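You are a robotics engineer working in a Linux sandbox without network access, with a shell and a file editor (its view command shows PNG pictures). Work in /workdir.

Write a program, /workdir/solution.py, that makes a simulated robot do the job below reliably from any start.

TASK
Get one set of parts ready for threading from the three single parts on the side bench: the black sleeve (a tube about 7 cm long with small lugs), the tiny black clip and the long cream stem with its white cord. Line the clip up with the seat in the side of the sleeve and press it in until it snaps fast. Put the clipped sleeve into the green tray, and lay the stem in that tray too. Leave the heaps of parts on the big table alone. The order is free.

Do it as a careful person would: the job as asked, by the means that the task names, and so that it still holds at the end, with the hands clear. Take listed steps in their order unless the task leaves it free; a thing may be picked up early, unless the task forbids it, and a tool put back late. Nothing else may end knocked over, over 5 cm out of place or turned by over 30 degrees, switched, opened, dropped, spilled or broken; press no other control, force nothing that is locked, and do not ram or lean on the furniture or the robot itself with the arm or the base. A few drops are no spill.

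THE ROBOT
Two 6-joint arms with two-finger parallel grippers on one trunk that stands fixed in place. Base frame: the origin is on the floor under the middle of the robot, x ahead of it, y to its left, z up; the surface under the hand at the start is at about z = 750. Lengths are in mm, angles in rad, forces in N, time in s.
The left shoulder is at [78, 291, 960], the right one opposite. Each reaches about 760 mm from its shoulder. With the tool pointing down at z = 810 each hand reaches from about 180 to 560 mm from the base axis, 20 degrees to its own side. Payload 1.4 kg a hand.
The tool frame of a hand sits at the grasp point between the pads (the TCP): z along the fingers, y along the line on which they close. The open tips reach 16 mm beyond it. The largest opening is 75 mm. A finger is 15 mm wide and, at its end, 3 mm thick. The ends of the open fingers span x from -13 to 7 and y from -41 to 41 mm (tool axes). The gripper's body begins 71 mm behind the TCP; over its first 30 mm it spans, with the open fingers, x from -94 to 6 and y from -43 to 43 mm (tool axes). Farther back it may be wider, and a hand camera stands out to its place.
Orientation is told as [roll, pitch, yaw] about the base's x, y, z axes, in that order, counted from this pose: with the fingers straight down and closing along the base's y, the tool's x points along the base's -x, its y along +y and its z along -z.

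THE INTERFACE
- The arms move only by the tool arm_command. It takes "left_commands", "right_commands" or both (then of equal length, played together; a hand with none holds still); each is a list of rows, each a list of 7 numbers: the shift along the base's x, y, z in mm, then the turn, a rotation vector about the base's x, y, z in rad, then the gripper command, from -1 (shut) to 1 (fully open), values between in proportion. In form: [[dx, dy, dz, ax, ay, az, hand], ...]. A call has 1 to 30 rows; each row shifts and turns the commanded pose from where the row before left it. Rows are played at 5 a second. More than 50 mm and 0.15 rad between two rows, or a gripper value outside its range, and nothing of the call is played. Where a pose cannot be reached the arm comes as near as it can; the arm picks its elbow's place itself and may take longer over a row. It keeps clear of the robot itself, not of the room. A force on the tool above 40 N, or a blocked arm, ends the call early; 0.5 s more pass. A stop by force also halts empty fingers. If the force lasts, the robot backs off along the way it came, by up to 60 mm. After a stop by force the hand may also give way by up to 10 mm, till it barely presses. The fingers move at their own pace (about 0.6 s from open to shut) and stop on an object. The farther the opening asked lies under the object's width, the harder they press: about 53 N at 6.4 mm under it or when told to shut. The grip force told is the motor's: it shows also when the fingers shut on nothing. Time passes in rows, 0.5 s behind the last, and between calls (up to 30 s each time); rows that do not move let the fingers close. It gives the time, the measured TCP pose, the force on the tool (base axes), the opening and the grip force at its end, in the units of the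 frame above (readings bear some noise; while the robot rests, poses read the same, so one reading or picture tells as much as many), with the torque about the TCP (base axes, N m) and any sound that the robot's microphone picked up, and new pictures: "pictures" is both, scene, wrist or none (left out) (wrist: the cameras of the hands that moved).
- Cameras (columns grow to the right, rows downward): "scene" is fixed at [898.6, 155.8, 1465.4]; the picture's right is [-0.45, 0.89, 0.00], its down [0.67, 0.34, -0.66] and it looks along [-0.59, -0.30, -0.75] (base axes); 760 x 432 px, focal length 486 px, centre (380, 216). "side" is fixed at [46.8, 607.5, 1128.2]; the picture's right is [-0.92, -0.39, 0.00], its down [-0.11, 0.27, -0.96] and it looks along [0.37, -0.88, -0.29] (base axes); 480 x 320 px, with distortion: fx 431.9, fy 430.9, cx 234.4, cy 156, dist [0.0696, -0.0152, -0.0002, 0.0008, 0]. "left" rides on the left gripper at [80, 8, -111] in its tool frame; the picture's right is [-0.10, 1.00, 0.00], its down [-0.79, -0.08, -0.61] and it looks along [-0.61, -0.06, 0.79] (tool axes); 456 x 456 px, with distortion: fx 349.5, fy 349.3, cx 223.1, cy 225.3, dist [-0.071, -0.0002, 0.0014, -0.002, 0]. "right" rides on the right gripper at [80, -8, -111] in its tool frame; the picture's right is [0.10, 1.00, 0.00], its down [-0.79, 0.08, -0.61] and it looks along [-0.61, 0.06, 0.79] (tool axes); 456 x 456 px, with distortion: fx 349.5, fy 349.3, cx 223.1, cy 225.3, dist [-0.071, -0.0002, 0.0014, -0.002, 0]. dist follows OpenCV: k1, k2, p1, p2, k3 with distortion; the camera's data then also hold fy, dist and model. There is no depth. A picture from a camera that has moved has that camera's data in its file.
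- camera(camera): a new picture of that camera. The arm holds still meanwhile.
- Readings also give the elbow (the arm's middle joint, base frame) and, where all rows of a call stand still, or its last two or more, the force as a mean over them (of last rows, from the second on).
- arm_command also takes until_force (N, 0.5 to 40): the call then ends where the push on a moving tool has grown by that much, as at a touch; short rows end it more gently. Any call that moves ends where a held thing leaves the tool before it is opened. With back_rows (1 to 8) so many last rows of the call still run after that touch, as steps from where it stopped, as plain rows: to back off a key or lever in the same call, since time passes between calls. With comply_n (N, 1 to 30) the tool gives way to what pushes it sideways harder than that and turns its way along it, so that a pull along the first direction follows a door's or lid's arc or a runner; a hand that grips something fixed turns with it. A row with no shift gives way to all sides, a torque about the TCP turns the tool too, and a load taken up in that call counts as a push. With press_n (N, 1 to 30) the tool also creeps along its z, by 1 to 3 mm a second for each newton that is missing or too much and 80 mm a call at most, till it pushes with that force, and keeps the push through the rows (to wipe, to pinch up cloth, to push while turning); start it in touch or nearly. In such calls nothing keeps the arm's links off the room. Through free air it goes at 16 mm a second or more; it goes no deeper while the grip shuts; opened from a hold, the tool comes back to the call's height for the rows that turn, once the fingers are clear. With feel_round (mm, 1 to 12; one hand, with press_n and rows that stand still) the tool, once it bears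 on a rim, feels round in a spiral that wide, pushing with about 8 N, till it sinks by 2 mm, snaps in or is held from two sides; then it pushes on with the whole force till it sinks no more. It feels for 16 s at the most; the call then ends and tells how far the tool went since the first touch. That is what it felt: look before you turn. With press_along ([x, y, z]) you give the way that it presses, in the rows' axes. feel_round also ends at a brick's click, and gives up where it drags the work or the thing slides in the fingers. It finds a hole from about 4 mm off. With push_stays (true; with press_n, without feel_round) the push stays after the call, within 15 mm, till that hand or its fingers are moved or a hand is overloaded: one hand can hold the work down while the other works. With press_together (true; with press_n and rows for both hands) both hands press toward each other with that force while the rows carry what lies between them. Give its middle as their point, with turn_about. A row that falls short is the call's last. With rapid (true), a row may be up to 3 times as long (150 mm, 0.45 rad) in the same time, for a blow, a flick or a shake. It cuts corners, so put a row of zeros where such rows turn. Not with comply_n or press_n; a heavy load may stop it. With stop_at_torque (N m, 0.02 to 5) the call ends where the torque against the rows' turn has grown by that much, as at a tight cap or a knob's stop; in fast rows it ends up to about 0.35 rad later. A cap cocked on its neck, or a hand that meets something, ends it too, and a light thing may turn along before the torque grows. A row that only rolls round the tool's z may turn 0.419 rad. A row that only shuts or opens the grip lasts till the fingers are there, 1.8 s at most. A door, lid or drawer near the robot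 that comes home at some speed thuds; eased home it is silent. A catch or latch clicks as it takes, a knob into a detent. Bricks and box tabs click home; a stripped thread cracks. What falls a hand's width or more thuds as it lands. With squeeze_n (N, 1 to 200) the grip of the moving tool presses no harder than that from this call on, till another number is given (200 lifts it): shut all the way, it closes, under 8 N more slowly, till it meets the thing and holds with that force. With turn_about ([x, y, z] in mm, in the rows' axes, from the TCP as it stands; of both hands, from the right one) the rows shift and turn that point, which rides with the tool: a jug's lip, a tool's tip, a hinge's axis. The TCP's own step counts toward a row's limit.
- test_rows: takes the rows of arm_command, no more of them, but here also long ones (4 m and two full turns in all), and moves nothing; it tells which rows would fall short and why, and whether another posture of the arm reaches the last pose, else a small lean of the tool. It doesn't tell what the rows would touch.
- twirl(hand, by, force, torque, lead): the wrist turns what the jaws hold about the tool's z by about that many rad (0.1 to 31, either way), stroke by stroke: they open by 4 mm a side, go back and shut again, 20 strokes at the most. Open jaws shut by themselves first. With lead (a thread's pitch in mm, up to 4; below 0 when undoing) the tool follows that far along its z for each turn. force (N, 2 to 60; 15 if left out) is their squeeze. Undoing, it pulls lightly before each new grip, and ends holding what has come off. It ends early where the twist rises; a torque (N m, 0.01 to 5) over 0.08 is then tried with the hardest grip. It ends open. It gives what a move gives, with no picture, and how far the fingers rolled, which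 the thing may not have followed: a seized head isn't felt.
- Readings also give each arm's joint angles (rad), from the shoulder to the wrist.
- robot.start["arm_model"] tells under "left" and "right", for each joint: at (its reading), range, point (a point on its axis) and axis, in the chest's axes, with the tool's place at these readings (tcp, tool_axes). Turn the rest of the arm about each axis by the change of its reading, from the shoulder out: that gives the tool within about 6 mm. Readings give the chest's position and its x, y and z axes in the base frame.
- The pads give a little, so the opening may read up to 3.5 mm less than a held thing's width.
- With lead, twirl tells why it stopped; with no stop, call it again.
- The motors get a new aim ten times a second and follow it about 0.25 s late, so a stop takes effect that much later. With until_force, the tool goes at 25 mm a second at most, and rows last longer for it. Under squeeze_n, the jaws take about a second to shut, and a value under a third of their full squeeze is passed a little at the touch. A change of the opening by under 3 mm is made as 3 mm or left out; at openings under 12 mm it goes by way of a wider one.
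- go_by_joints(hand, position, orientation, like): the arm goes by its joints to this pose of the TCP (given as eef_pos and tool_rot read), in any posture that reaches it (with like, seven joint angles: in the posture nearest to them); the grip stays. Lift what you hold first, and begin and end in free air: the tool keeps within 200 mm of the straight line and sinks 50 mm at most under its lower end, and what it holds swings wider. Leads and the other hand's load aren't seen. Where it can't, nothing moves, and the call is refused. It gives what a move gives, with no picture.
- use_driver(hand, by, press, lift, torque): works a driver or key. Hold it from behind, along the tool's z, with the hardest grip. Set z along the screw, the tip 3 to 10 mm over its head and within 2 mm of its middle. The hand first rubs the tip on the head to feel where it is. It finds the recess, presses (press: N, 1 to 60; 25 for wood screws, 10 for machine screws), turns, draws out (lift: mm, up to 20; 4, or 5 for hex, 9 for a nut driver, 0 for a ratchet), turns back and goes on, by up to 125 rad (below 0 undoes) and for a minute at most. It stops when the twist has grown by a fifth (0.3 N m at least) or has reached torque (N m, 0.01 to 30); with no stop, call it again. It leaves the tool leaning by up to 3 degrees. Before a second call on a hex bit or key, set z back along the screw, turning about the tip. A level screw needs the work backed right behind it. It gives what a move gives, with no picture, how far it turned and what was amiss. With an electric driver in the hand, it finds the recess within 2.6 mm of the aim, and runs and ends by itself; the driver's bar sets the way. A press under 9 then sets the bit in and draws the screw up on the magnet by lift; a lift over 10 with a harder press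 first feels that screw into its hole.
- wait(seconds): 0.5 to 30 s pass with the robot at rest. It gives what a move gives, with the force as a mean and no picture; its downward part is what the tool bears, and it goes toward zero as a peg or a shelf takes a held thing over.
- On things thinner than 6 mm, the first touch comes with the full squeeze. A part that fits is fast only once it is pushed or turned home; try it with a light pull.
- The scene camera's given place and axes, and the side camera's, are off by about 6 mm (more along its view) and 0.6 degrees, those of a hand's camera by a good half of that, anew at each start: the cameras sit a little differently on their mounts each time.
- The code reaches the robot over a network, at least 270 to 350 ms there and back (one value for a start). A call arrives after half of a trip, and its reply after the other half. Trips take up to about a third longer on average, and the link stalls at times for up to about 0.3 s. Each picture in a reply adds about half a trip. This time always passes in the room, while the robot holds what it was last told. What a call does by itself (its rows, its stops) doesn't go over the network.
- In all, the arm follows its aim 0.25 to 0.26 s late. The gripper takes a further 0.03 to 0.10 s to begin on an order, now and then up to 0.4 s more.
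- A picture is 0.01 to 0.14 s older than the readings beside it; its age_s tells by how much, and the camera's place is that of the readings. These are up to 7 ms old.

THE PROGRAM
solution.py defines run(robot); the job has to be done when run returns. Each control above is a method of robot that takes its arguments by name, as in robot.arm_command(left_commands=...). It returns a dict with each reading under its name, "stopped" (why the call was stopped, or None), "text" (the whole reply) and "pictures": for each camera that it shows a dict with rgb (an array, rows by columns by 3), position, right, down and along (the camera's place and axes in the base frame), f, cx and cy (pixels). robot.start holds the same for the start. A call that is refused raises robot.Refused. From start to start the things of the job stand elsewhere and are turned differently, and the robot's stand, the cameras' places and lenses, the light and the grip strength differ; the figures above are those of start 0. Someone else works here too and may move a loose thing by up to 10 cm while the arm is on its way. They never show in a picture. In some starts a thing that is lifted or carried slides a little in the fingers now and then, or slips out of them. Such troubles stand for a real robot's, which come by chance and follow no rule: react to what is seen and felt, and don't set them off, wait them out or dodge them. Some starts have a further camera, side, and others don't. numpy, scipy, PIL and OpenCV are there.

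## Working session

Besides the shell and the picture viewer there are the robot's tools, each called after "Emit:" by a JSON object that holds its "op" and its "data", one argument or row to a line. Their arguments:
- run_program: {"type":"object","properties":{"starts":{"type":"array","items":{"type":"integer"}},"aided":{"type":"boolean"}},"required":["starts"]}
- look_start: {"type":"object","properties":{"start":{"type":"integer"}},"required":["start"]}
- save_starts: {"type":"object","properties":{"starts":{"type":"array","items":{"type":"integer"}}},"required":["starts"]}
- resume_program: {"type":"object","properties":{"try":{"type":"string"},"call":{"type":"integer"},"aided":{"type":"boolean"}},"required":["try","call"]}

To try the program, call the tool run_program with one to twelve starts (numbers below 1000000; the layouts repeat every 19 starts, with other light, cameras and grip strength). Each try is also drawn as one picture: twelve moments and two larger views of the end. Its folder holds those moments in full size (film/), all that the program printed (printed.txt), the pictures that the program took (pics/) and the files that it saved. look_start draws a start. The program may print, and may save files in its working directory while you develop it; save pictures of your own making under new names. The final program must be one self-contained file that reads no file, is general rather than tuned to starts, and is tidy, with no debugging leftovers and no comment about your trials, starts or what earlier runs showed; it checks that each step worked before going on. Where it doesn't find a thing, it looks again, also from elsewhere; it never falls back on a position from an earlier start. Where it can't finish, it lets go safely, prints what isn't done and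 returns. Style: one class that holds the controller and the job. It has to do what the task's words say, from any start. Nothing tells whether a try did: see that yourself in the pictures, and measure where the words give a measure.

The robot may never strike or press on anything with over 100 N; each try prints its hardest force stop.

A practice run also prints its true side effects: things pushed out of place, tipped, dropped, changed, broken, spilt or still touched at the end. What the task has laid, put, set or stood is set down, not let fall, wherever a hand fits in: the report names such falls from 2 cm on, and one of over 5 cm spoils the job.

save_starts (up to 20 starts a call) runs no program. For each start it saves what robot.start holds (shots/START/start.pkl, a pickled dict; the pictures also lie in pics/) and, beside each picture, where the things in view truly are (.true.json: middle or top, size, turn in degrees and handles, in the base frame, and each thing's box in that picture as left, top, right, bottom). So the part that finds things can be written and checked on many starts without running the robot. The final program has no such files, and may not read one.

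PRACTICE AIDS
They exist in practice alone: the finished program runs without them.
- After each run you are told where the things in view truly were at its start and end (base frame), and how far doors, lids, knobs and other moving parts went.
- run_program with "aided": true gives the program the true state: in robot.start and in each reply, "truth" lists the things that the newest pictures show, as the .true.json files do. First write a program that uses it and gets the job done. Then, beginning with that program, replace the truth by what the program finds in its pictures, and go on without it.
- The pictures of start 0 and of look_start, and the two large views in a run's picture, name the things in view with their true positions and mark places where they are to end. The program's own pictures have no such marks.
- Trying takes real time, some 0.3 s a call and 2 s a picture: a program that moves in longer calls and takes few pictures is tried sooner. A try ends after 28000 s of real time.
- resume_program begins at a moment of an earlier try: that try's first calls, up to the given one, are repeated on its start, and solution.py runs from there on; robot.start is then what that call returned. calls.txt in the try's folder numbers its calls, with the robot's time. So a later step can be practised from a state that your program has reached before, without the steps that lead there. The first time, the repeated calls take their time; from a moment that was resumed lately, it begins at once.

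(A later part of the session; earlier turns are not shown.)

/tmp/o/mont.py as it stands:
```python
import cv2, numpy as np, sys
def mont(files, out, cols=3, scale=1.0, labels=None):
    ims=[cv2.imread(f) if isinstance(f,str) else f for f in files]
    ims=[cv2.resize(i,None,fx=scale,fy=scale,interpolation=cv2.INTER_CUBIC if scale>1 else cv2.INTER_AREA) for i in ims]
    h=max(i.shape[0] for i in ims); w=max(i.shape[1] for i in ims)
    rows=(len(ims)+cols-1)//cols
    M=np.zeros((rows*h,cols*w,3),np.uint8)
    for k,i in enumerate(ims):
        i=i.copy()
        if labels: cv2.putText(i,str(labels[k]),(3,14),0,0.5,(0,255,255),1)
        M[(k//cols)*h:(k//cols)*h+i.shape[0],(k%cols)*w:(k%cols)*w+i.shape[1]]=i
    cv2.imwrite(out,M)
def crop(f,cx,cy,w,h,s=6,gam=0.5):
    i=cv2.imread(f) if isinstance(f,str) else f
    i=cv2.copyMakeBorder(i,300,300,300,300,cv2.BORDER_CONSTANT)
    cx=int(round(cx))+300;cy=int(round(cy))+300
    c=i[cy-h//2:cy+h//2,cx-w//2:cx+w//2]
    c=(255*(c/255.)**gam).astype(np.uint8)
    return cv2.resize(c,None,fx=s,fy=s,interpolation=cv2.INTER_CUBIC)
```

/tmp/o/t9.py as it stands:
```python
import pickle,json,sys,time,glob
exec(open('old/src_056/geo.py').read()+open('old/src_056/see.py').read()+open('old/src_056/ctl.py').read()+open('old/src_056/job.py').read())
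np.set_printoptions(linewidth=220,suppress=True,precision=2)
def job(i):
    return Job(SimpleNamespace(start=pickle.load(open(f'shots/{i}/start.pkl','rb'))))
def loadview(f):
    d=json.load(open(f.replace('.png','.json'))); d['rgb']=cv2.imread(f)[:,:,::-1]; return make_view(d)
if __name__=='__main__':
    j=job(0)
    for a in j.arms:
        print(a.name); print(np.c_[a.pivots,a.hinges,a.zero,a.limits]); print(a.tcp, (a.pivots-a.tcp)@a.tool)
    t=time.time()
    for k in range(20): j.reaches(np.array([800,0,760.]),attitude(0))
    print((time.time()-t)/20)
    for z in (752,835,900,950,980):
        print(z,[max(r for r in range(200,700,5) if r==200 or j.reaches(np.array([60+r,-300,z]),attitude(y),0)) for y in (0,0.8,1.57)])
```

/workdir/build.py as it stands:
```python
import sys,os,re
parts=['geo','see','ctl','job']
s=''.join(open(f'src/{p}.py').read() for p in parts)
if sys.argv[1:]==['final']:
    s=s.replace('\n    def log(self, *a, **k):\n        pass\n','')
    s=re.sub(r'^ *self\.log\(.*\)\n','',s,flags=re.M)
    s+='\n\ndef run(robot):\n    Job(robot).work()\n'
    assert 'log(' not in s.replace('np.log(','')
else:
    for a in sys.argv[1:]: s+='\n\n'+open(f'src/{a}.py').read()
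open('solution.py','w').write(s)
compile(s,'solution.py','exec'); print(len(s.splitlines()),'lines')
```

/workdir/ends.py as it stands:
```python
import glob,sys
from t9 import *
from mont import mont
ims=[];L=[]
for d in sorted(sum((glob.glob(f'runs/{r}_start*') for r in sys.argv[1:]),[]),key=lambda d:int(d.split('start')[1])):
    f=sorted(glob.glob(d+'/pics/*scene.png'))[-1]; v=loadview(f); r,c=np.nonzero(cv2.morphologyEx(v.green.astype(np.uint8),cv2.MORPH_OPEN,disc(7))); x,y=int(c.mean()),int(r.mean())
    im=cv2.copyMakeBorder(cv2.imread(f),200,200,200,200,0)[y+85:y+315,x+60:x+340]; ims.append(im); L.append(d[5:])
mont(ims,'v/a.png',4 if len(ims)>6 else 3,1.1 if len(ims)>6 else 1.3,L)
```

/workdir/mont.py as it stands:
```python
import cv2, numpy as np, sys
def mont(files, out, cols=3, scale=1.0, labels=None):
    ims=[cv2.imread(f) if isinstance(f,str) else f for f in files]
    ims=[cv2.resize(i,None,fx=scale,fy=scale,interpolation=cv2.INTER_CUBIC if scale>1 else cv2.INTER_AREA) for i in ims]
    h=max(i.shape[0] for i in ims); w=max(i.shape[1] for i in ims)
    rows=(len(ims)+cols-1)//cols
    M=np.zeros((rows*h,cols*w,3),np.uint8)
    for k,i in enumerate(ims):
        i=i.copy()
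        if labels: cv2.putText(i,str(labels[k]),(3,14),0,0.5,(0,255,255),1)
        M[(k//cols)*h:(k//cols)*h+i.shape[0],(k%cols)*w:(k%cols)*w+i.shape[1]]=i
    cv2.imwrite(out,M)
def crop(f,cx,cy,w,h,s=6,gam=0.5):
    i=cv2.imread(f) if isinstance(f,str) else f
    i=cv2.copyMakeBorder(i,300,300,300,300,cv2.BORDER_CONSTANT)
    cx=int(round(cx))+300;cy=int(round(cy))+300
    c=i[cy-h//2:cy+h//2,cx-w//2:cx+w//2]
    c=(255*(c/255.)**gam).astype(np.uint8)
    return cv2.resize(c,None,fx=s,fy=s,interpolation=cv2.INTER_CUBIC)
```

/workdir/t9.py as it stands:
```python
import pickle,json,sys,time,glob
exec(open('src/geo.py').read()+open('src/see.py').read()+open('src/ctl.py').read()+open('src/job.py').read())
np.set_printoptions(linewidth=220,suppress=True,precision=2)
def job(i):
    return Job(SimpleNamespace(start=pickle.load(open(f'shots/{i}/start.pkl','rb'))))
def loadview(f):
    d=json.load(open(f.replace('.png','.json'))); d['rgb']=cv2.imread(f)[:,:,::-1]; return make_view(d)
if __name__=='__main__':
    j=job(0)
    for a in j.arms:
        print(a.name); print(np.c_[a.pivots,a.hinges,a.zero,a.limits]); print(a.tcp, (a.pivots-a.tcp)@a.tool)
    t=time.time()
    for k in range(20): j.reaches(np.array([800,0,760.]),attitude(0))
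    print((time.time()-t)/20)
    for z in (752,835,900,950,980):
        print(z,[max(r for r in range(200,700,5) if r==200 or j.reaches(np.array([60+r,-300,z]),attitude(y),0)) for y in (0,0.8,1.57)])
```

Emit:
{"op": "run_program", "data": {
  "starts": [1011,1010,1009,1007,1003,1004,1012,1013,1014,1015,1016,1017],
  "aided": true
}}

```text
start 1011: the program ran to its end; ended at 111 s after 74 calls; force stops 0; side effects: finished tray was pushed out of place; picture: runs/085_start1011/film.png
truly, at the start (base frame, mm): spare black sleeve middle [432.0, 133.0, 758.0], turned 14.0 degrees; green tray middle [575.0, -123.0, 776.0], turned 2.0 degrees; spare stem middle [439.0, -24.0, 754.0], turned 10.0 degrees; stem's tied cord middle [339.0, -141.0, 752.0]; loose clip middle [330.0, 120.0, 752.0], turned 180.0 degrees
truly, at the end (base frame, mm): spare black sleeve middle [432.0, 133.0, 758.0], turned 14.0 degrees; green tray middle [557.0, -224.0, 772.0], turned 2.0 degrees; spare stem middle [531.0, -230.0, 759.0], turned 92.0 degrees; loose clip middle [330.0, 120.0, 752.0], turned 180.0 degrees; white tip middle [527.0, -116.0, 757.0], turned to -1.2 degrees (shut 0.0, open 90.0); stem's tied cord middle [582.0, -318.0, 756.0]
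truly, parts that move: white tip turns from 0 (shut) to 90 (open) degrees: -1.2 at the start, -89.4 to -1.2 on the way, -1.2 at the end
Done.

start 1010: the program ran to its end; ended at 115 s after 74 calls; force stops 0; side effects: finished tray was pushed out of place; picture: runs/085_start1010/film.png
truly, at the start (base frame, mm): spare black sleeve middle [334.0, 154.0, 758.0], turned 30.0 degrees; green tray middle [525.0, -123.0, 776.0], turned 2.0 degrees; spare stem middle [389.0, -24.0, 754.0], turned 10.0 degrees; stem's tied cord middle [289.0, -141.0, 752.0]
truly, at the end (base frame, mm): spare black sleeve middle [334.0, 154.0, 758.0], turned 30.0 degrees; green tray middle [486.0, -229.0, 772.0], turned 1.0 degrees; spare stem middle [453.0, -262.0, 759.0], turned 89.0 degrees; white tip middle [454.0, -147.0, 757.0], turned to -1.2 degrees (shut 0.0, open 90.0); stem's tied cord middle [502.0, -337.0, 756.0]
truly, parts that move: white tip turns from 0 (shut) to 90 (open) degrees: -1.2 at the start, -83.1 to -1.2 on the way, -1.2 at the end
Done.

start 1009: the program ran to its end; ended at 109 s after 74 calls; force stops 0; side effects: finished tray was pushed out of place; picture: runs/085_start1009/film.png
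truly, at the start (base frame, mm): spare black sleeve middle [418.0, 144.0, 758.0], turned -70.0 degrees; green tray middle [525.0, -123.0, 776.0], turned 2.0 degrees; spare stem middle [389.0, -24.0, 754.0], turned 10.0 degrees; stem's tied cord middle [289.0, -141.0, 752.0]
truly, at the end (base frame, mm): spare black sleeve middle [418.0, 144.0, 758.0], turned -70.0 degrees; green tray middle [548.0, -225.0, 772.0], turned 2.0 degrees; spare stem middle [520.0, -230.0, 759.0], turned 92.0 degrees; stem's tied cord middle [546.0, -350.0, 757.0]
truly, parts that move: white tip turns from 0 (shut) to 90 (open) degrees: -1.2 at the start, -87.4 to -1.2 on the way, -1.2 at the end
Done.

start 1007: the program ran to its end; ended at 127 s after 86 calls; force stops 0; side effects: finished tray was pushed out of place; picture: runs/085_start1007/film.png
truly, at the start (base frame, mm): spare black sleeve middle [294.0, -32.0, 758.0], turned -39.0 degrees; green tray middle [575.0, -173.0, 776.0], turned 2.0 degrees; spare stem middle [439.0, -74.0, 754.0], turned 10.0 degrees; loose clip middle [330.0, 70.0, 752.0], turned 180.0 degrees; stem's tied cord middle [339.0, -191.0, 752.0]
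truly, at the end (base frame, mm): spare black sleeve middle [294.0, -32.0, 758.0], turned -39.0 degrees; green tray middle [556.0, -286.0, 772.0], turned -1.0 degrees; spare stem middle [524.0, -277.0, 759.0], turned 88.0 degrees; loose clip middle [330.0, 70.0, 752.0], turned 180.0 degrees; stem's tied cord middle [519.0, -383.0, 755.0]; white tip middle [528.0, -163.0, 757.0], turned to -1.2 degrees (shut 0.0, open 90.0)
truly, parts that move: white tip turns from 0 (shut) to 90 (open) degrees: -1.2 at the start, -80.9 to -1.2 on the way, -1.2 at the end
  [5] MOVED tray [575.0, -173.0, 776.0] [606.0, -118.0, 776.0]
  [6] MOVED tray [606.0, -118.0, 776.0] [612.0, -106.0, 776.0]
Setback: the tray has been moved.
   at [13]
Done.

start 1003: the program ran to its end; ended at 114 s after 74 calls; force stops 0; side effects: finished tray was pushed out of place; picture: runs/085_start1003/film.png
truly, at the start (base frame, mm): spare black sleeve middle [439.0, 100.0, 758.0], turned 50.0 degrees; green tray middle [525.0, -123.0, 776.0], turned 2.0 degrees; spare stem middle [389.0, -24.0, 754.0], turned 10.0 degrees; stem's tied cord middle [289.0, -141.0, 752.0]
truly, at the end (base frame, mm): spare black sleeve middle [439.0, 100.0, 758.0], turned 50.0 degrees; green tray middle [542.0, -222.0, 772.0], turned 2.0 degrees; spare stem middle [510.0, -224.0, 759.0], turned 91.0 degrees; white tip middle [507.0, -110.0, 757.0], turned to -1.2 degrees (shut 0.0, open 90.0); stem's tied cord middle [561.0, -310.0, 756.0]
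truly, parts that move: white tip turns from 0 (shut) to 90 (open) degrees: -1.2 at the start, -84.2 to -1.2 on the way, -1.2 at the end
Done.

start 1004: the program ran to its end; ended at 110 s after 71 calls; force stops 0; side effects: finished tray was pushed out of place; picture: runs/085_start1004/film.png
truly, at the start (base frame, mm): spare black sleeve middle [365.0, 0.0, 758.0], turned -71.0 degrees; green tray middle [623.0, 125.0, 776.0], turned 92.0 degrees; spare stem middle [524.0, -11.0, 754.0], turned 100.0 degrees; loose clip middle [380.0, -120.0, 752.0], turned -90.0 degrees; stem's tied cord middle [641.0, -111.0, 752.0]
truly, at the end (base frame, mm): spare black sleeve middle [365.0, 0.0, 758.0], turned -71.0 degrees; green tray middle [562.0, 244.0, 772.0], turned 91.0 degrees; spare stem middle [565.0, 274.0, 759.0], turned 180.0 degrees; white tip middle [450.0, 274.0, 757.0], turned to -1.2 degrees (shut 0.0, open 90.0); loose clip middle [380.0, -120.0, 752.0], turned -90.0 degrees
truly, parts that move: white tip turns from 0 (shut) to 90 (open) degrees: -1.2 at the start, -73.1 to -0.1 on the way, -1.2 at the end
Done.

start 1012: the program ran to its end; ended at 111 s after 77 calls; force stops 0; side effects: finished tray was pushed out of place; picture: runs/085_start1012/film.png
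truly, at the start (base frame, mm): spare black sleeve middle [394.0, 142.0, 758.0], turned -62.0 degrees; green tray middle [525.0, -173.0, 776.0], turned 2.0 degrees; spare stem middle [389.0, -74.0, 754.0], turned 10.0 degrees; stem's tied cord middle [289.0, -191.0, 752.0]
truly, at the end (base frame, mm): spare black sleeve middle [394.0, 142.0, 758.0], turned -62.0 degrees; green tray middle [548.0, -274.0, 772.0], turned 1.0 degrees; spare stem middle [519.0, -264.0, 759.0], turned 91.0 degrees; white tip middle [517.0, -149.0, 757.0], turned to -1.2 degrees (shut 0.0, open 90.0); stem's tied cord middle [572.0, -355.0, 756.0]
truly, parts that move: white tip turns from 0 (shut) to 90 (open) degrees: -1.2 at the start, -83.3 to -1.2 on the way, -1.2 at the end
Done.

start 1013: the program ran to its end; ended at 105 s after 68 calls; force stops 0; side effects: finished tray was pushed out of place; picture: runs/085_start1013/film.png
truly, at the start (base frame, mm): spare black sleeve middle [256.0, -53.0, 758.0], turned 83.0 degrees; green tray middle [520.0, -176.0, 776.0], turned 3.0 degrees; spare stem middle [383.0, -76.0, 754.0], turned 7.0 degrees; loose clip middle [280.0, 70.0, 752.0], turned 180.0 degrees; stem's tied cord middle [245.0, -162.0, 760.0]
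truly, at the end (base frame, mm): spare black sleeve middle [256.0, -51.0, 758.0], turned 83.0 degrees; green tray middle [513.0, -272.0, 772.0], turned 4.0 degrees; spare stem middle [482.0, -276.0, 758.0], turned -85.0 degrees; loose clip middle [280.0, 70.0, 752.0], turned 180.0 degrees; white tip middle [481.0, -385.0, 757.0], turned to -57.9 degrees (shut 0.0, open 90.0); stem's tied cord middle [520.0, -200.0, 755.0]
truly, parts that move: white tip turns from 0 (shut) to 90 (open) degrees: 0.6 at the start, -57.9 to 0.6 on the way, -57.9 at the end
Done.

start 1014: the program ran to its end; ended at 108 s after 70 calls; force stops 0; side effects: finished tray was pushed out of place; picture: runs/085_start1014/film.png
truly, at the start (base frame, mm): spare black sleeve middle [367.0, -20.0, 758.0], turned -142.0 degrees; green tray middle [623.0, 125.0, 776.0], turned 92.0 degrees; spare stem middle [524.0, -11.0, 754.0], turned 100.0 degrees; loose clip middle [380.0, -120.0, 752.0], turned -90.0 degrees; stem's tied cord middle [641.0, -111.0, 752.0]
truly, at the end (base frame, mm): spare black sleeve middle [367.0, -20.0, 758.0], turned -142.0 degrees; green tray middle [567.0, 244.0, 772.0], turned 91.0 degrees; spare stem middle [573.0, 274.0, 759.0], turned -179.0 degrees; loose clip middle [380.0, -120.0, 752.0], turned -90.0 degrees; white tip middle [459.0, 272.0, 757.0], turned to -1.2 degrees (shut 0.0, open 90.0)
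truly, parts that move: white tip turns from 0 (shut) to 90 (open) degrees: -1.2 at the start, -70 to -1.2 on the way, -1.2 at the end
Done.

start 1015: the program ran to its end; ended at 114 s after 77 calls; force stops 0; side effects: finished tray was pushed out of place; picture: runs/085_start1015/film.png
truly, at the start (base frame, mm): spare black sleeve middle [400.0, 204.0, 758.0], turned 168.0 degrees; green tray middle [575.0, -73.0, 776.0], turned 2.0 degrees; spare stem middle [439.0, 26.0, 754.0], turned 10.0 degrees; loose clip middle [330.0, 170.0, 752.0], turned 180.0 degrees; stem's tied cord middle [339.0, -91.0, 752.0]
truly, at the end (base frame, mm): spare black sleeve middle [400.0, 204.0, 758.0], turned 168.0 degrees; green tray middle [552.0, -177.0, 772.0], turned 2.0 degrees; spare stem middle [528.0, -182.0, 759.0], turned 91.0 degrees; loose clip middle [330.0, 170.0, 752.0], turned 180.0 degrees; stem's tied cord middle [564.0, -248.0, 756.0]; white tip middle [525.0, -67.0, 757.0], turned to -1.2 degrees (shut 0.0, open 90.0)
truly, parts that move: white tip turns from 0 (shut) to 90 (open) degrees: -1.2 at the start, -80.3 to -1.2 on the way, -1.2 at the end
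Done.

start 1016: the program ran to its end; ended at 174 s after 106 calls; force stops 0; side effects: finished tray was pushed out of place; picture: runs/085_start1016/film.png
truly, at the start (base frame, mm): spare black sleeve middle [288.0, -89.0, 758.0], turned -64.0 degrees; green tray middle [575.0, -223.0, 776.0], turned 2.0 degrees; spare stem middle [439.0, -124.0, 754.0], turned 10.0 degrees; loose clip middle [330.0, 20.0, 752.0], turned 180.0 degrees; stem's tied cord middle [339.0, -241.0, 752.0]
truly, at the end (base frame, mm): spare black sleeve middle [288.0, -89.0, 758.0], turned -64.0 degrees; green tray middle [476.0, -306.0, 772.0], turned -7.0 degrees; spare stem middle [446.0, -284.0, 759.0], turned -97.0 degrees; stem's tied cord middle [439.0, -225.0, 755.0]; white tip middle [433.0, -397.0, 757.0], turned to -1.2 degrees (shut 0.0, open 90.0); loose clip middle [330.0, 20.0, 752.0], turned 180.0 degrees
truly, parts that move: white tip turns from 0 (shut) to 90 (open) degrees: -1.2 at the start, -90 to -1.2 on the way, -1.2 at the end
  [5] MOVED tray [575.0, -223.0, 776.0] [534.0, -261.0, 776.0]
Setback: the tray has been moved.
   at [13]
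Done.

start 1017: the program ran to its end; ended at 115 s after 75 calls; force stops 0; side effects: finished tray was pushed out of place; picture: runs/085_start1017/film.png
truly, at the start (base frame, mm): spare black sleeve middle [265.0, -5.0, 758.0], turned 52.0 degrees; green tray middle [525.0, -173.0, 776.0], turned 2.0 degrees; spare stem middle [389.0, -74.0, 754.0], turned 10.0 degrees; stem's tied cord middle [289.0, -191.0, 752.0]; loose clip middle [280.0, 70.0, 752.0], turned 180.0 degrees
truly, at the end (base frame, mm): spare black sleeve middle [265.0, -5.0, 758.0], turned 52.0 degrees; green tray middle [544.0, -274.0, 772.0], turned 1.0 degrees; spare stem middle [507.0, -266.0, 759.0], turned 89.0 degrees; loose clip middle [280.0, 70.0, 752.0], turned 180.0 degrees; stem's tied cord middle [553.0, -347.0, 756.0]
truly, parts that move: white tip turns from 0 (shut) to 90 (open) degrees: -1.2 at the start, -83.5 to -1.2 on the way, -1.2 at the end
Done.
```

```bash
cd /workdir && python3 ends.py 085 && grep -c "cord out" runs/085_start*/more.txt
```

```text
runs/085_start1003/more.txt:0
runs/085_start1004/more.txt:0
runs/085_start1007/more.txt:0
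runs/085_start1009/more.txt:0
runs/085_start1010/more.txt:0
runs/085_start1011/more.txt:0
runs/085_start1012/more.txt:0
runs/085_start1013/more.txt:0
runs/085_start1014/more.txt:0
runs/085_start1015/more.txt:0
runs/085_start1016/more.txt:0
runs/085_start1017/more.txt:0
```

View /workdir/v/a.png

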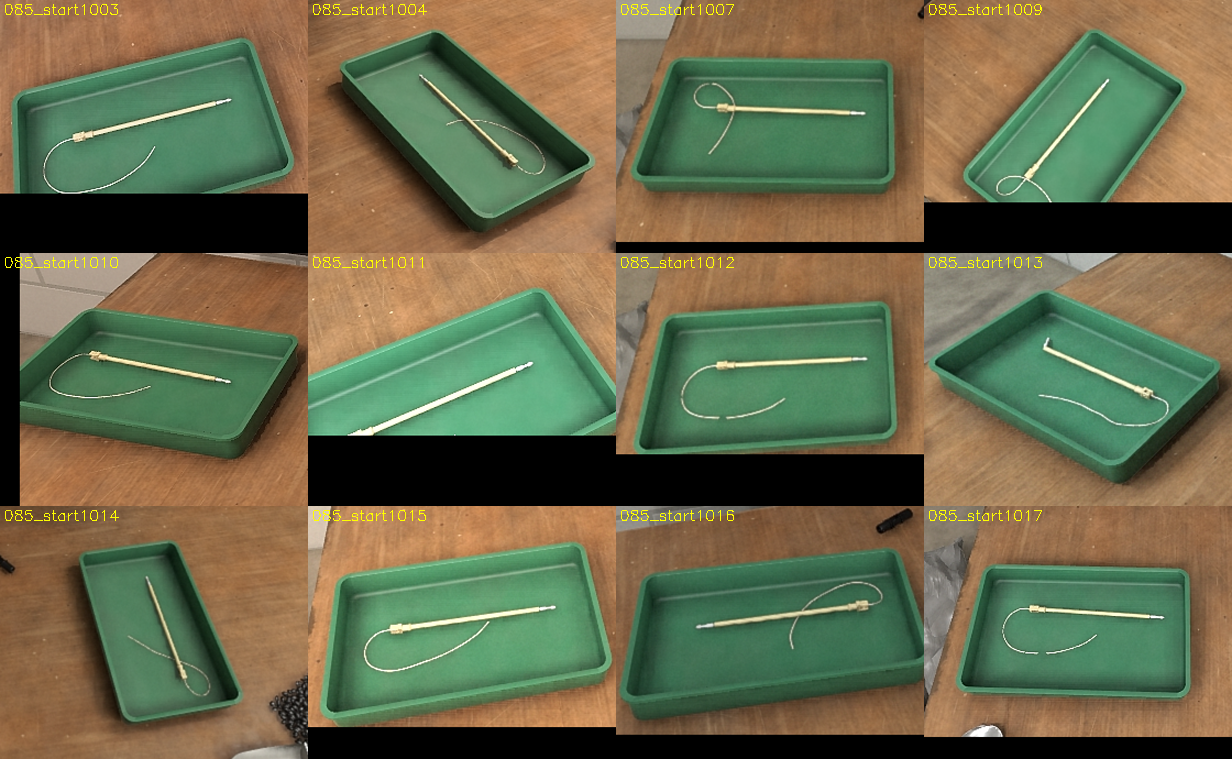

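```bash
cd /workdir && mkdir -p old/src_085 && cp src/*.py old/src_085/ && python3 build.py final && awk 'length>120' solution.py | wc -l && diff old/solution_084.py solution.py
```

```text
1529 lines
0
855c855
<     def descend(self, tip, axes, tolerance=5):
---
>     def descend(self, tip, axes, height=18, tolerance=5):
857c857
<         self.move(tip + 18 * UP, axes, step=8, tolerance=tolerance)
---
>         self.move(tip + height * UP, axes, step=8, tolerance=tolerance)
1099,1101c1099,1101
<     def set_down(self, tip, axes, gap):
<         """Lower what the hand holds till it rests, let go and lift the hand clear."""
<         self.descend(tip, axes)
---
>     def set_down(self, tip, axes, gap, height=18):
>         """From this height over a place, lower the load till it rests, let go and lift the hand clear."""
>         self.descend(tip, axes, height)
1236a1237
>         The last of the way down slants back, which draws the hinged tip out straight as it meets the floor.
1241c1242
<         ahead = np.r_[12 * heading(rest[5]), 0, 0, 0]
---
>         ahead = np.r_[16 * heading(rest[5]), 0, 0, 0]
1256c1257
<         self.set_down(*in_hand(place, grip), 26)
---
>         self.set_down(*in_hand(place, grip), 26, height=8)
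```

Emit:
{"op": "run_program", "data": {
  "starts": [1018,1019,1020,1021,1022,1023,1024,1025,1026,1027,1028,1029]
}}

```text
start 1018: the program ran to its end; ended at 315 s after 212 calls; force stops 0; side effects: none; picture: runs/086_start1018/film.png
truly, at the start (base frame, mm): spare black sleeve middle [382.0, -16.0, 758.0], turned 28.0 degrees; green tray middle [623.0, 126.0, 776.0], turned 92.0 degrees; spare stem middle [524.0, -11.0, 754.0], turned 100.0 degrees; loose clip middle [380.0, -120.0, 752.0], turned -90.0 degrees
truly, at the end (base frame, mm): spare black sleeve middle [556.0, 110.0, 762.0], turned 0.0 degrees; green tray middle [626.0, 132.0, 772.0], turned 91.0 degrees; spare stem middle [623.0, 164.0, 759.0], turned -178.0 degrees; white tip middle [509.0, 160.0, 757.0], turned to -1.2 degrees (shut 0.0, open 90.0); loose clip middle [558.0, 110.0, 771.0], turned -180.0 degrees
truly, parts that move: white tip turns from 0 (shut) to 90 (open) degrees: -1.2 at the start, -70.6 to -1.2 on the way, -1.2 at the end
Done.

start 1019: the program ran to its end; ended at 325 s after 212 calls; force stops 0; side effects: none; picture: runs/086_start1019/film.png
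truly, at the start (base frame, mm): spare black sleeve middle [420.0, 150.0, 758.0], turned 7.0 degrees; green tray middle [575.0, -73.0, 776.0], turned 2.0 degrees; spare stem middle [439.0, 26.0, 754.0], turned 10.0 degrees; loose clip middle [330.0, 170.0, 752.0], turned 180.0 degrees; stem's tied cord middle [339.0, -91.0, 752.0]
truly, at the end (base frame, mm): spare black sleeve middle [629.0, -8.0, 762.0], turned -92.0 degrees; green tray middle [571.0, -79.0, 772.0], turned 1.0 degrees; spare stem middle [551.0, -75.0, 759.0], turned 90.0 degrees
truly, parts that move: white tip turns from 0 (shut) to 90 (open) degrees: -1.2 at the start, -89.3 to 0.7 on the way, -1.2 at the end
Done.

start 1020: the program ran to its end; ended at 378 s after 240 calls; force stops 0; side effects: none; picture: runs/086_start1020/film.png
truly, at the start (base frame, mm): spare black sleeve middle [384.0, 51.0, 758.0], turned -85.0 degrees; green tray middle [525.0, -173.0, 776.0], turned 2.0 degrees; spare stem middle [389.0, -74.0, 754.0], turned 10.0 degrees; loose clip middle [280.0, 70.0, 752.0], turned 180.0 degrees; stem's tied cord middle [289.0, -191.0, 752.0]
truly, at the end (base frame, mm): spare black sleeve middle [553.0, -233.0, 762.0], turned -87.0 degrees; green tray middle [524.0, -176.0, 772.0], turned 2.0 degrees; spare stem middle [486.0, -186.0, 759.0], turned -92.0 degrees; white tip middle [482.0, -300.0, 757.0], turned to 1.2 degrees (shut 0.0, open 90.0); stem's tied cord middle [448.0, -45.0, 770.0]; loose clip middle [553.0, -235.0, 771.0], turned 92.0 degrees
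truly, parts that move: white tip turns from 0 (shut) to 90 (open) degrees: -1.2 at the start, -77.8 to 1.2 on the way, 1.2 at the end
Setback: stopped in row 9 (right hand): the held thing left the tool; the commanded pose is now the measured one.
Setback: stopped in row 7 (right hand): the held thing left the tool; the commanded pose is now the measured one.
Done.

start 1021: the program ran to its end; ended at 302 s after 202 calls; force stops 0; side effects: none; picture: runs/086_start1021/film.png
truly, at the start (base frame, mm): spare black sleeve middle [332.0, 80.0, 758.0], turned -102.0 degrees; green tray middle [525.0, -173.0, 776.0], turned 2.0 degrees; spare stem middle [389.0, -74.0, 754.0], turned 10.0 degrees; stem's tied cord middle [289.0, -191.0, 752.0]; loose clip middle [280.0, 70.0, 752.0], turned 180.0 degrees
truly, at the end (base frame, mm): spare black sleeve middle [552.0, -235.0, 762.0], turned -90.0 degrees; green tray middle [528.0, -178.0, 772.0], turned 1.0 degrees; spare stem middle [493.0, -168.0, 759.0], turned 88.0 degrees; stem's tied cord middle [519.0, -301.0, 756.0]; loose clip middle [552.0, -237.0, 771.0], turned 90.0 degrees; white tip middle [497.0, -54.0, 757.0], turned to -1.4 degrees (shut 0.0, open 90.0)
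truly, parts that move: white tip turns from 0 (shut) to 90 (open) degrees: -1.2 at the start, -82.5 to -1.2 on the way, -1.4 at the end
Done.

start 1022: the program ran to its end; ended at 355 s after 225 calls; force stops 0; side effects: none; picture: runs/086_start1022/film.png
truly, at the start (base frame, mm): spare black sleeve middle [439.0, 100.0, 758.0], turned 50.0 degrees; green tray middle [525.0, -123.0, 776.0], turned 2.0 degrees; spare stem middle [389.0, -24.0, 754.0], turned 10.0 degrees; stem's tied cord middle [289.0, -141.0, 752.0]
truly, at the end (base frame, mm): spare black sleeve middle [546.0, -121.0, 762.0], turned 91.0 degrees; green tray middle [530.0, -191.0, 772.0], turned 1.0 degrees; spare stem middle [496.0, -190.0, 759.0], turned 91.0 degrees; stem's tied cord middle [540.0, -266.0, 756.0]; white tip middle [494.0, -76.0, 757.0], turned to -1.2 degrees (shut 0.0, open 90.0); loose clip middle [546.0, -119.0, 771.0], turned 91.0 degrees
truly, parts that move: white tip turns from 0 (shut) to 90 (open) degrees: -1 at the start, -81.4 to -0.8 on the way, -1.2 at the end
Setback: the tray has been moved.
Done.

start 1023: the program ran to its end; ended at 358 s after 226 calls; force stops 0; side effects: none; picture: runs/086_start1023/film.png
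truly, at the start (base frame, mm): spare black sleeve middle [365.0, 0.0, 758.0], turned -71.0 degrees; green tray middle [623.0, 125.0, 776.0], turned 92.0 degrees; spare stem middle [524.0, -11.0, 754.0], turned 100.0 degrees; loose clip middle [380.0, -120.0, 752.0], turned -90.0 degrees; stem's tied cord middle [641.0, -111.0, 752.0]
truly, at the end (base frame, mm): spare black sleeve middle [546.0, 112.0, 762.0], turned 2.0 degrees; green tray middle [621.0, 132.0, 772.0], turned 92.0 degrees; spare stem middle [623.0, 166.0, 759.0], turned -178.0 degrees; white tip middle [509.0, 161.0, 757.0], turned to -1.2 degrees (shut 0.0, open 90.0); loose clip middle [548.0, 112.0, 771.0], turned 2.0 degrees
truly, parts that move: white tip turns from 0 (shut) to 90 (open) degrees: -1.2 at the start, -73 to 0.1 on the way, -1.2 at the end
Setback: stopped in row 8 (left hand): the held thing left the tool; the commanded pose is now the measured one.
Done.

start 1024: the program ran to its end; ended at 364 s after 232 calls; force stops 0; side effects: none; picture: runs/086_start1024/film.png
truly, at the start (base frame, mm): spare black sleeve middle [316.0, -96.0, 758.0], turned 17.0 degrees; green tray middle [623.0, 125.0, 776.0], turned 92.0 degrees; spare stem middle [524.0, -11.0, 754.0], turned 100.0 degrees; loose clip middle [380.0, -120.0, 752.0], turned -90.0 degrees; stem's tied cord middle [641.0, -111.0, 752.0]
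truly, at the end (base frame, mm): spare black sleeve middle [558.0, 93.0, 762.0], turned 1.0 degrees; green tray middle [632.0, 121.0, 772.0], turned 91.0 degrees; spare stem middle [618.0, 147.0, 759.0], turned -179.0 degrees; white tip middle [503.0, 145.0, 757.0], turned to -1.2 degrees (shut 0.0, open 90.0); loose clip middle [560.0, 94.0, 771.0], turned -179.0 degrees
truly, parts that move: white tip turns from 0 (shut) to 90 (open) degrees: -1.2 at the start, -69.8 to -1.2 on the way, -1.2 at the end
Done.

start 1025: the program ran to its end; ended at 325 s after 204 calls; force stops 0; side effects: none; picture: runs/086_start1025/film.png
truly, at the start (base frame, mm): spare black sleeve middle [427.0, 92.0, 758.0], turned -139.0 degrees; green tray middle [525.0, -173.0, 776.0], turned 2.0 degrees; spare stem middle [389.0, -74.0, 754.0], turned 10.0 degrees; stem's tied cord middle [289.0, -191.0, 752.0]
truly, at the end (base frame, mm): spare black sleeve middle [560.0, -204.0, 762.0], turned -85.0 degrees; green tray middle [521.0, -174.0, 772.0], turned 1.0 degrees; spare stem middle [491.0, -165.0, 759.0], turned 90.0 degrees; stem's tied cord middle [494.0, -284.0, 756.0]; loose clip middle [560.0, -206.0, 771.0], turned -85.0 degrees; white tip middle [491.0, -51.0, 757.0], turned to -1.2 degrees (shut 0.0, open 90.0)
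truly, parts that move: white tip turns from 0 (shut) to 90 (open) degrees: -1.2 at the start, -82.3 to -1.1 on the way, -1.2 at the end
Done.

start 1026: the program ran to its end; ended at 324 s after 219 calls; force stops 0; side effects: none; picture: runs/086_start1026/film.png
truly, at the start (base frame, mm): spare black sleeve middle [294.0, -32.0, 758.0], turned -39.0 degrees; green tray middle [575.0, -173.0, 776.0], turned 2.0 degrees; spare stem middle [439.0, -74.0, 754.0], turned 10.0 degrees; loose clip middle [330.0, 70.0, 752.0], turned 180.0 degrees; stem's tied cord middle [339.0, -191.0, 752.0]
truly, at the end (base frame, mm): spare black sleeve middle [645.0, -121.0, 762.0], turned 90.0 degrees; green tray middle [573.0, -183.0, 772.0], turned 1.0 degrees; spare stem middle [532.0, -151.0, 758.0], turned 82.0 degrees; stem's tied cord middle [578.0, -243.0, 755.0]
truly, parts that move: white tip turns from 0 (shut) to 90 (open) degrees: -1.2 at the start, -86.9 to 11.3 on the way, 11.3 at the end
Done.

start 1027: the program ran to its end; ended at 278 s after 184 calls; force stops 0; side effects: none; picture: runs/086_start1027/film.png
truly, at the start (base frame, mm): spare black sleeve middle [269.0, 5.0, 758.0], turned 11.0 degrees; green tray middle [525.0, -173.0, 776.0], turned 2.0 degrees; spare stem middle [389.0, -74.0, 754.0], turned 10.0 degrees; loose clip middle [280.0, 70.0, 752.0], turned 180.0 degrees; stem's tied cord middle [289.0, -191.0, 752.0]
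truly, at the end (base frame, mm): spare black sleeve middle [522.0, -190.0, 762.0], turned -89.0 degrees; green tray middle [523.0, -267.0, 772.0], turned 2.0 degrees; spare stem middle [493.0, -246.0, 759.0], turned 91.0 degrees; loose clip middle [522.0, -192.0, 771.0], turned 91.0 degrees; white tip middle [491.0, -131.0, 757.0], turned to -1.2 degrees (shut 0.0, open 90.0); stem's tied cord middle [540.0, -337.0, 756.0]
truly, parts that move: white tip turns from 0 (shut) to 90 (open) degrees: -1.2 at the start, -82.6 to -1.2 on the way, -1.2 at the end
Setback: the tray has been moved.
Done.

start 1028: the program ran to its end; ended at 338 s after 231 calls; force stops 0; side effects: none; picture: runs/086_start1028/film.png
truly, at the start (base frame, mm): spare black sleeve middle [418.0, 144.0, 758.0], turned -70.0 degrees; green tray middle [525.0, -123.0, 776.0], turned 2.0 degrees; spare stem middle [389.0, -24.0, 754.0], turned 10.0 degrees; stem's tied cord middle [289.0, -141.0, 752.0]
truly, at the end (base frame, mm): spare black sleeve middle [589.0, -62.0, 762.0], turned -93.0 degrees; green tray middle [525.0, -129.0, 772.0], turned 0.0 degrees; spare stem middle [497.0, -136.0, 759.0], turned 88.0 degrees; stem's tied cord middle [542.0, -212.0, 756.0]; white tip middle [500.0, -22.0, 757.0], turned to -1.2 degrees (shut 0.0, open 90.0)
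truly, parts that move: white tip turns from 0 (shut) to 90 (open) degrees: -1.2 at the start, -88.3 to -1.2 on the way, -1.2 at the end
Setback: the clip is not where it seemed to be.
Done.

start 1029: the program ran to its end; ended at 313 s after 205 calls; force stops 0; side effects: none; picture: runs/086_start1029/film.png
truly, at the start (base frame, mm): spare black sleeve middle [334.0, 154.0, 758.0], turned 30.0 degrees; green tray middle [525.0, -123.0, 776.0], turned 2.0 degrees; spare stem middle [389.0, -24.0, 754.0], turned 10.0 degrees; stem's tied cord middle [289.0, -141.0, 752.0]; loose clip middle [280.0, 120.0, 752.0], turned 180.0 degrees
truly, at the end (base frame, mm): spare black sleeve middle [560.0, -71.0, 762.0], turned -88.0 degrees; green tray middle [525.0, -133.0, 772.0], turned 0.0 degrees; spare stem middle [496.0, -121.0, 759.0], turned 88.0 degrees; stem's tied cord middle [500.0, -246.0, 756.0]
truly, parts that move: white tip turns from 0 (shut) to 90 (open) degrees: -1.2 at the start, -86.8 to -0.9 on the way, -0.9 at the end
Done.
```

View /workdir/runs/086_start1020/film.png

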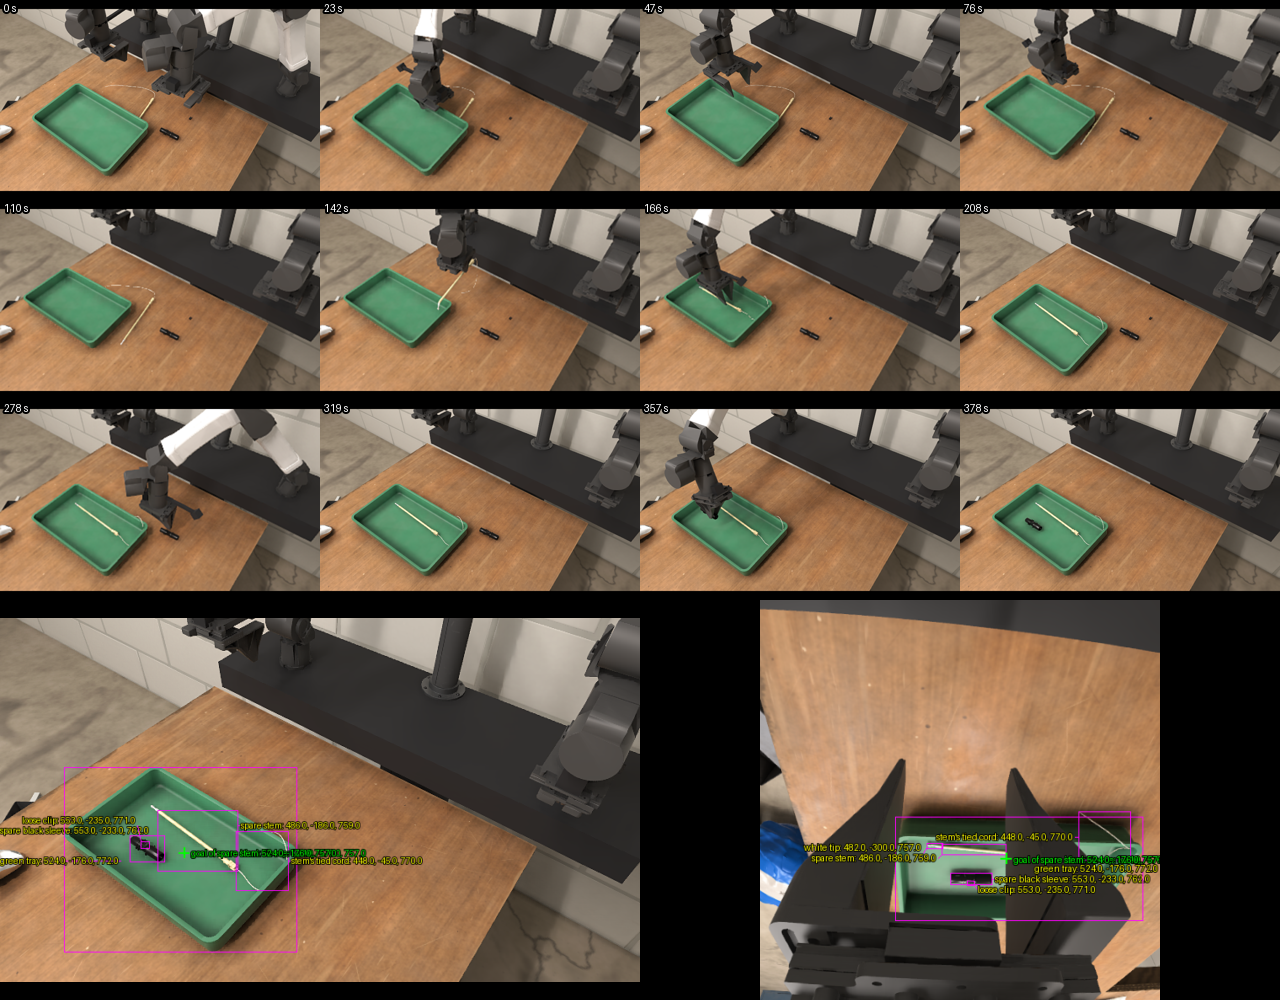

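```bash
cd /workdir && python3 ends.py 086; ls runs/086_start1020/pics | grep png | tr '\n' ' '; sed -n 1,130p runs/086_start1020/calls.txt | tr '\n' ';'
```

```text
000_left.png 000_right.png 000_scene.png 000_side.png 003_scene.png 004_scene.png 007_right.png 009_right.png 011_right.png 014_right.png 015_scene.png 029_scene.png 030_scene.png 034_right.png 035_scene.png 050_scene.png 051_scene.png 056_right.png 057_scene.png 082_scene.png 083_scene.png 088_right.png 090_right.png 092_right.png 094_right.png 099_right.png 111_scene.png 114_scene.png 115_right.png 117_scene.png 127_right.png 130_scene.png 134_right.png 135_scene.png 152_scene.png 153_scene.png 154_scene.png 156_left.png 158_left.png 160_left.png 162_left.png 165_left.png 169_left.png 172_left.png 180_left.png 184_left.png 187_left.png 191_left.png 195_left.png 196_left.png 199_left.png 202_left.png 206_left.png 214_left.png 217_left.png 220_left.png 229_scene.png 230_scene.png 233_right.png 235_right.png 237_right.png 239_right.png 245_right.png 257_scene.png 258_right.png 268_right.png 272_scene.png 1 2.3 s arm_command;2 4.1 s arm_command;3 4.5 s camera;4 5.1 s camera;5 10.9 s arm_command;6 11.2 s camera;7 12.7 s arm_command;8 13.0 s camera;9 14.6 s arm_command;10 14.9 s camera;11 16.6 s arm_command;12 16.9 s camera;13 17.4 s camera;14 19.5 s arm_command;15 20.9 s arm_command;16 22.6 s arm_command;17 24.6 s arm_command;18 26.2 s arm_command;19 28.1 s arm_command;20 30.9 s arm_command;21 32.8 s arm_command;22 34.2 s arm_command;23 38.1 s arm_command;24 38.4 s camera;25 39.0 s camera;26 44.5 s arm_command;27 46.6 s arm_command;28 46.9 s camera;29 47.4 s camera;30 49.9 s arm_command;31 51.4 s arm_command;32 52.4 s arm_command;33 54.0 s arm_command;34 56.1 s arm_command;35 57.7 s arm_command;36 59.4 s arm_command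;37 61.9 s arm_command;38 63.9 s arm_command;39 65.4 s arm_command;40 69.0 s arm_command;41 69.3 s camera;42 69.9 s camera;43 76.0 s arm_command;44 77.0 s arm_command;45 79.0 s arm_command;46 79.3 s camera;47 79.9 s camera;48 82.0 s arm_command;49 83.4 s arm_command;50 84.5 s arm_command;51 86.1 s arm_command;52 88.1 s arm_command;53 89.8 s arm_command;54 91.4 s arm_command;55 92.7 s arm_command;56 94.5 s arm_command;57 95.8 s arm_command;58 96.8 s arm_command;59 98.2 s arm_command;60 99.9 s arm_command;61 100.9 s arm_command;62 102.8 s arm_command;63 104.6 s arm_command;64 105.7 s arm_command;65 106.7 s arm_command;66 110.3 s arm_command;67 110.8 s camera;68 111.3 s camera;69 114.4 s arm_command;70 115.4 s arm_command;71 117.2 s arm_command;72 117.6 s camera;73 119.0 s arm_command;74 119.3 s camera;75 120.9 s arm_command;76 121.3 s camera;77 122.9 s arm_command;78 123.2 s camera;79 125.7 s arm_command;80 127.0 s arm_command;81 128.2 s arm_command;82 128.6 s camera;83 130.3 s arm_command;84 131.7 s arm_command;85 133.4 s arm_command;86 134.4 s arm_command;87 136.3 s arm_command;88 138.1 s arm_command;89 139.3 s arm_command;90 141.6 s arm_command;91 146.8 s arm_command;92 147.2 s camera;93 150.9 s arm_command;94 154.0 s arm_command;95 154.3 s camera;96 154.8 s camera;97 156.7 s arm_command;98 157.0 s camera;99 158.7 s arm_command;100 159.7 s arm_command;101 161.2 s arm_command;102 162.2 s arm_command;103 164.0 s arm_command;104 165.9 s arm_command;105 167.1 s arm_command;106 169.0 s arm_command;107 169.3 s camera;108 170.5 s arm_command;109 174.1 s arm_command;110 174.4 s camera;111 178.6 s arm_command;112 179.6 s arm_command;113 181.4 s arm_command;114 181.7 s camera;115 182.2 s camera;116 184.7 s arm_command;117 186.1 s arm_command;118 187.2 s arm_command;119 188.8 s arm_command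;120 190.9 s arm_command;121 194.1 s arm_command;122 195.2 s arm_command;123 196.4 s arm_command;124 197.4 s arm_command;125 199.5 s arm_command;126 201.3 s arm_command;127 202.3 s arm_command;128 203.4 s arm_command;129 207.0 s arm_command;130 207.4 s camera;
```

View /workdir/v/a.png

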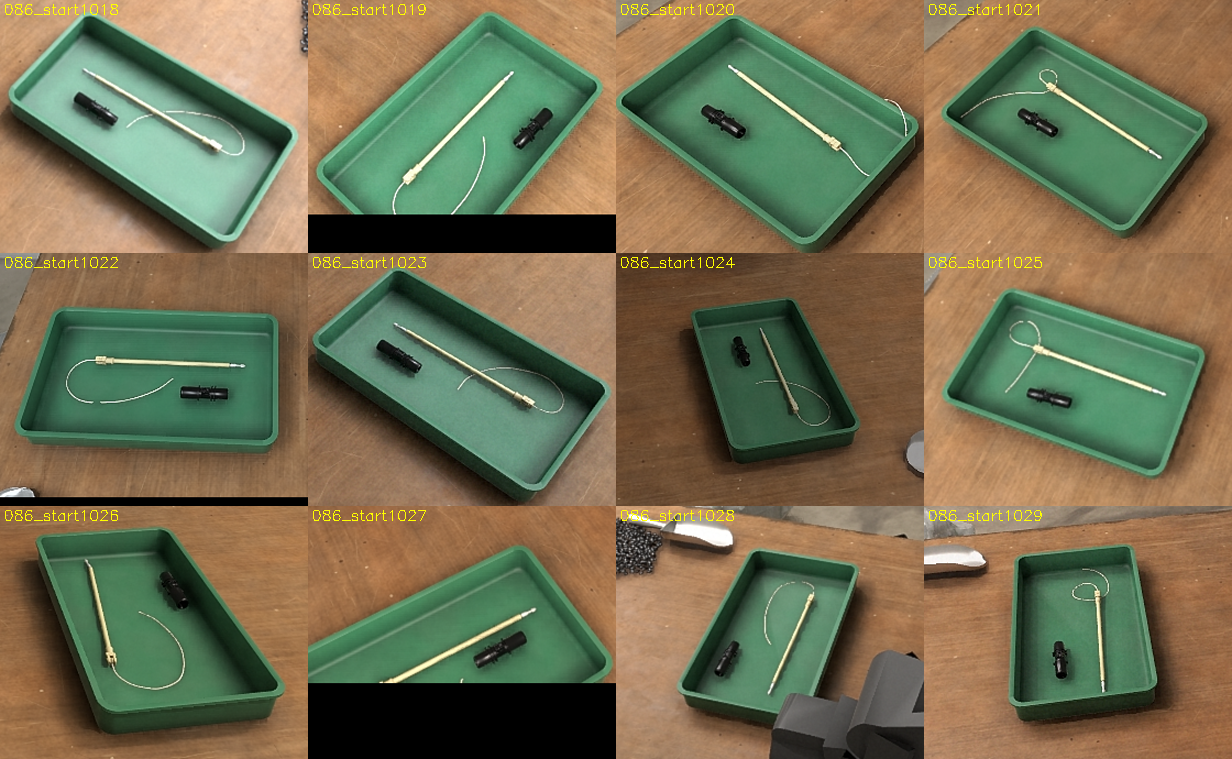

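```bash
cd /workdir && grep -n "def cord_hangs_out" -A32 src/see.py; grep -n "def thin_and_white" -A14 src/see.py; grep -n "def tray_contents" -A25 src/see.py; python3 - <<'EOF'
from mont import mont,crop
import cv2
d='runs/086_start1020/pics/'
fs=['111_scene','114_scene','117_scene','130_scene']
ims=[cv2.imread(d+f+'.png')[60:360,40:420] for f in fs]+[cv2.resize(cv2.imread(d+f+'.png'),(300,300)) for f in ('115_right','127_right')]
mont(ims,'v/b.png',3,1.4,fs+['115','127'])
EOF
```

```text
209:def cord_hangs_out(view, tray):
210-    """Whether the picture shows a thin white line that runs from the tray out over the wood."""
211-    dark = view.bright < np.percentile(view.bright, 75) - 0.9
212-    bulky = cv2.morphologyEx(np.uint8(~view.wood), cv2.MORPH_OPEN, disc(9))
213-    mask = thin_and_white(view) & ~grown(silhouette(view, view.hidden + placed(TRAY, tray)) | dark | bulky, 3)
214-    return any(patch.length > 35 and box_distance(patch.points, tray, TRAY_HALF).max() < 220
215-               and box_distance(patch.points, tray, TRAY_HALF).min() < 70
216-               for patch in patches(view, grown(mask, 1), TABLE, view.wood))
217-
218-
219-def tray_contents(view):
220-    """The names of the things that the picture shows with the tray's green round them."""
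221-    green = cv2.morphologyEx(view.green.astype(np.uint8), cv2.MORPH_OPEN, disc(5))
222-    if not green.any():
223-        return set()
224-    red, shade, _ = (view.rgb / np.median(view.rgb[view.green], 0)).transpose(2, 0, 1)
225-    inside = cv2.morphologyEx(green, cv2.MORPH_CLOSE, disc(30 * pixels_per_mm(view)), borderValue=0) > 0
226-    inside &= ~view.green & ~grown(silhouette(view, view.hidden), 3)
227-    names = set()
228-    for name, mask, length, width in (("sleeve", shade < 0.6, 40, 10), ("stem", red > 1.35, 60, 4)):
229-        for patch in patches(view, grown(mask & inside, 1), TABLE + 6, view.green):
230-            if patch.length > length and patch.width > width:
231-                names.add(name)
232-    return names
233-
234-
235-def grain(view):
236-    """The fine pattern of the wood, and where the picture shows it well."""
237-    level = np.log(view.rgb.sum(2) + 20)
238-    pattern = level - cv2.GaussianBlur(level, (0, 0), 5)
239-    usable = ~grown(~view.wood | (silhouette(view, view.hidden) > 0), 12)
240-    return (128 + 1200 * pattern).clip(0, 255).astype(np.uint8), usable
241-
188:def thin_and_white(view):
189-    blue = view.rgb[..., 2]
190-    return cv2.morphologyEx(blue, cv2.MORPH_TOPHAT, disc(7)) > 0.17 * blue
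191-
192-
193-def clutter(view):
194-    """Where the picture shows something other than wood or the tray, the thin white cord included."""
195-    return grown((thin_and_white(view) | ~view.wood) & ~grown(view.green, 3), 4)
196-
197-
198-def survey(views, unfit, unseen):
199-    """A function that gives for points the chance that they are of no use; unfit masks such ground in a picture.
200-
201-    Where the robot hides the ground in the first picture, the others overrule it. Beyond them all, unseen holds.
202-    """
219:def tray_contents(view):
220-    """The names of the things that the picture shows with the tray's green round them."""
221-    green = cv2.morphologyEx(view.green.astype(np.uint8), cv2.MORPH_OPEN, disc(5))
222-    if not green.any():
223-        return set()
224-    red, shade, _ = (view.rgb / np.median(view.rgb[view.green], 0)).transpose(2, 0, 1)
225-    inside = cv2.morphologyEx(green, cv2.MORPH_CLOSE, disc(30 * pixels_per_mm(view)), borderValue=0) > 0
226-    inside &= ~view.green & ~grown(silhouette(view, view.hidden), 3)
227-    names = set()
228-    for name, mask, length, width in (("sleeve", shade < 0.6, 40, 10), ("stem", red > 1.35, 60, 4)):
229-        for patch in patches(view, grown(mask & inside, 1), TABLE + 6, view.green):
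230-            if patch.length > length and patch.width > width:
231-                names.add(name)
232-    return names
233-
234-
235-def grain(view):
236-    """The fine pattern of the wood, and where the picture shows it well."""
237-    level = np.log(view.rgb.sum(2) + 20)
238-    pattern = level - cv2.GaussianBlur(level, (0, 0), 5)
239-    usable = ~grown(~view.wood | (silhouette(view, view.hidden) > 0), 12)
240-    return (128 + 1200 * pattern).clip(0, 255).astype(np.uint8), usable
241-
242-
243-def fit_tilt(first, second):
244-    """The turn that sets two views right, from how the table's grain moves between them, or None."""
```

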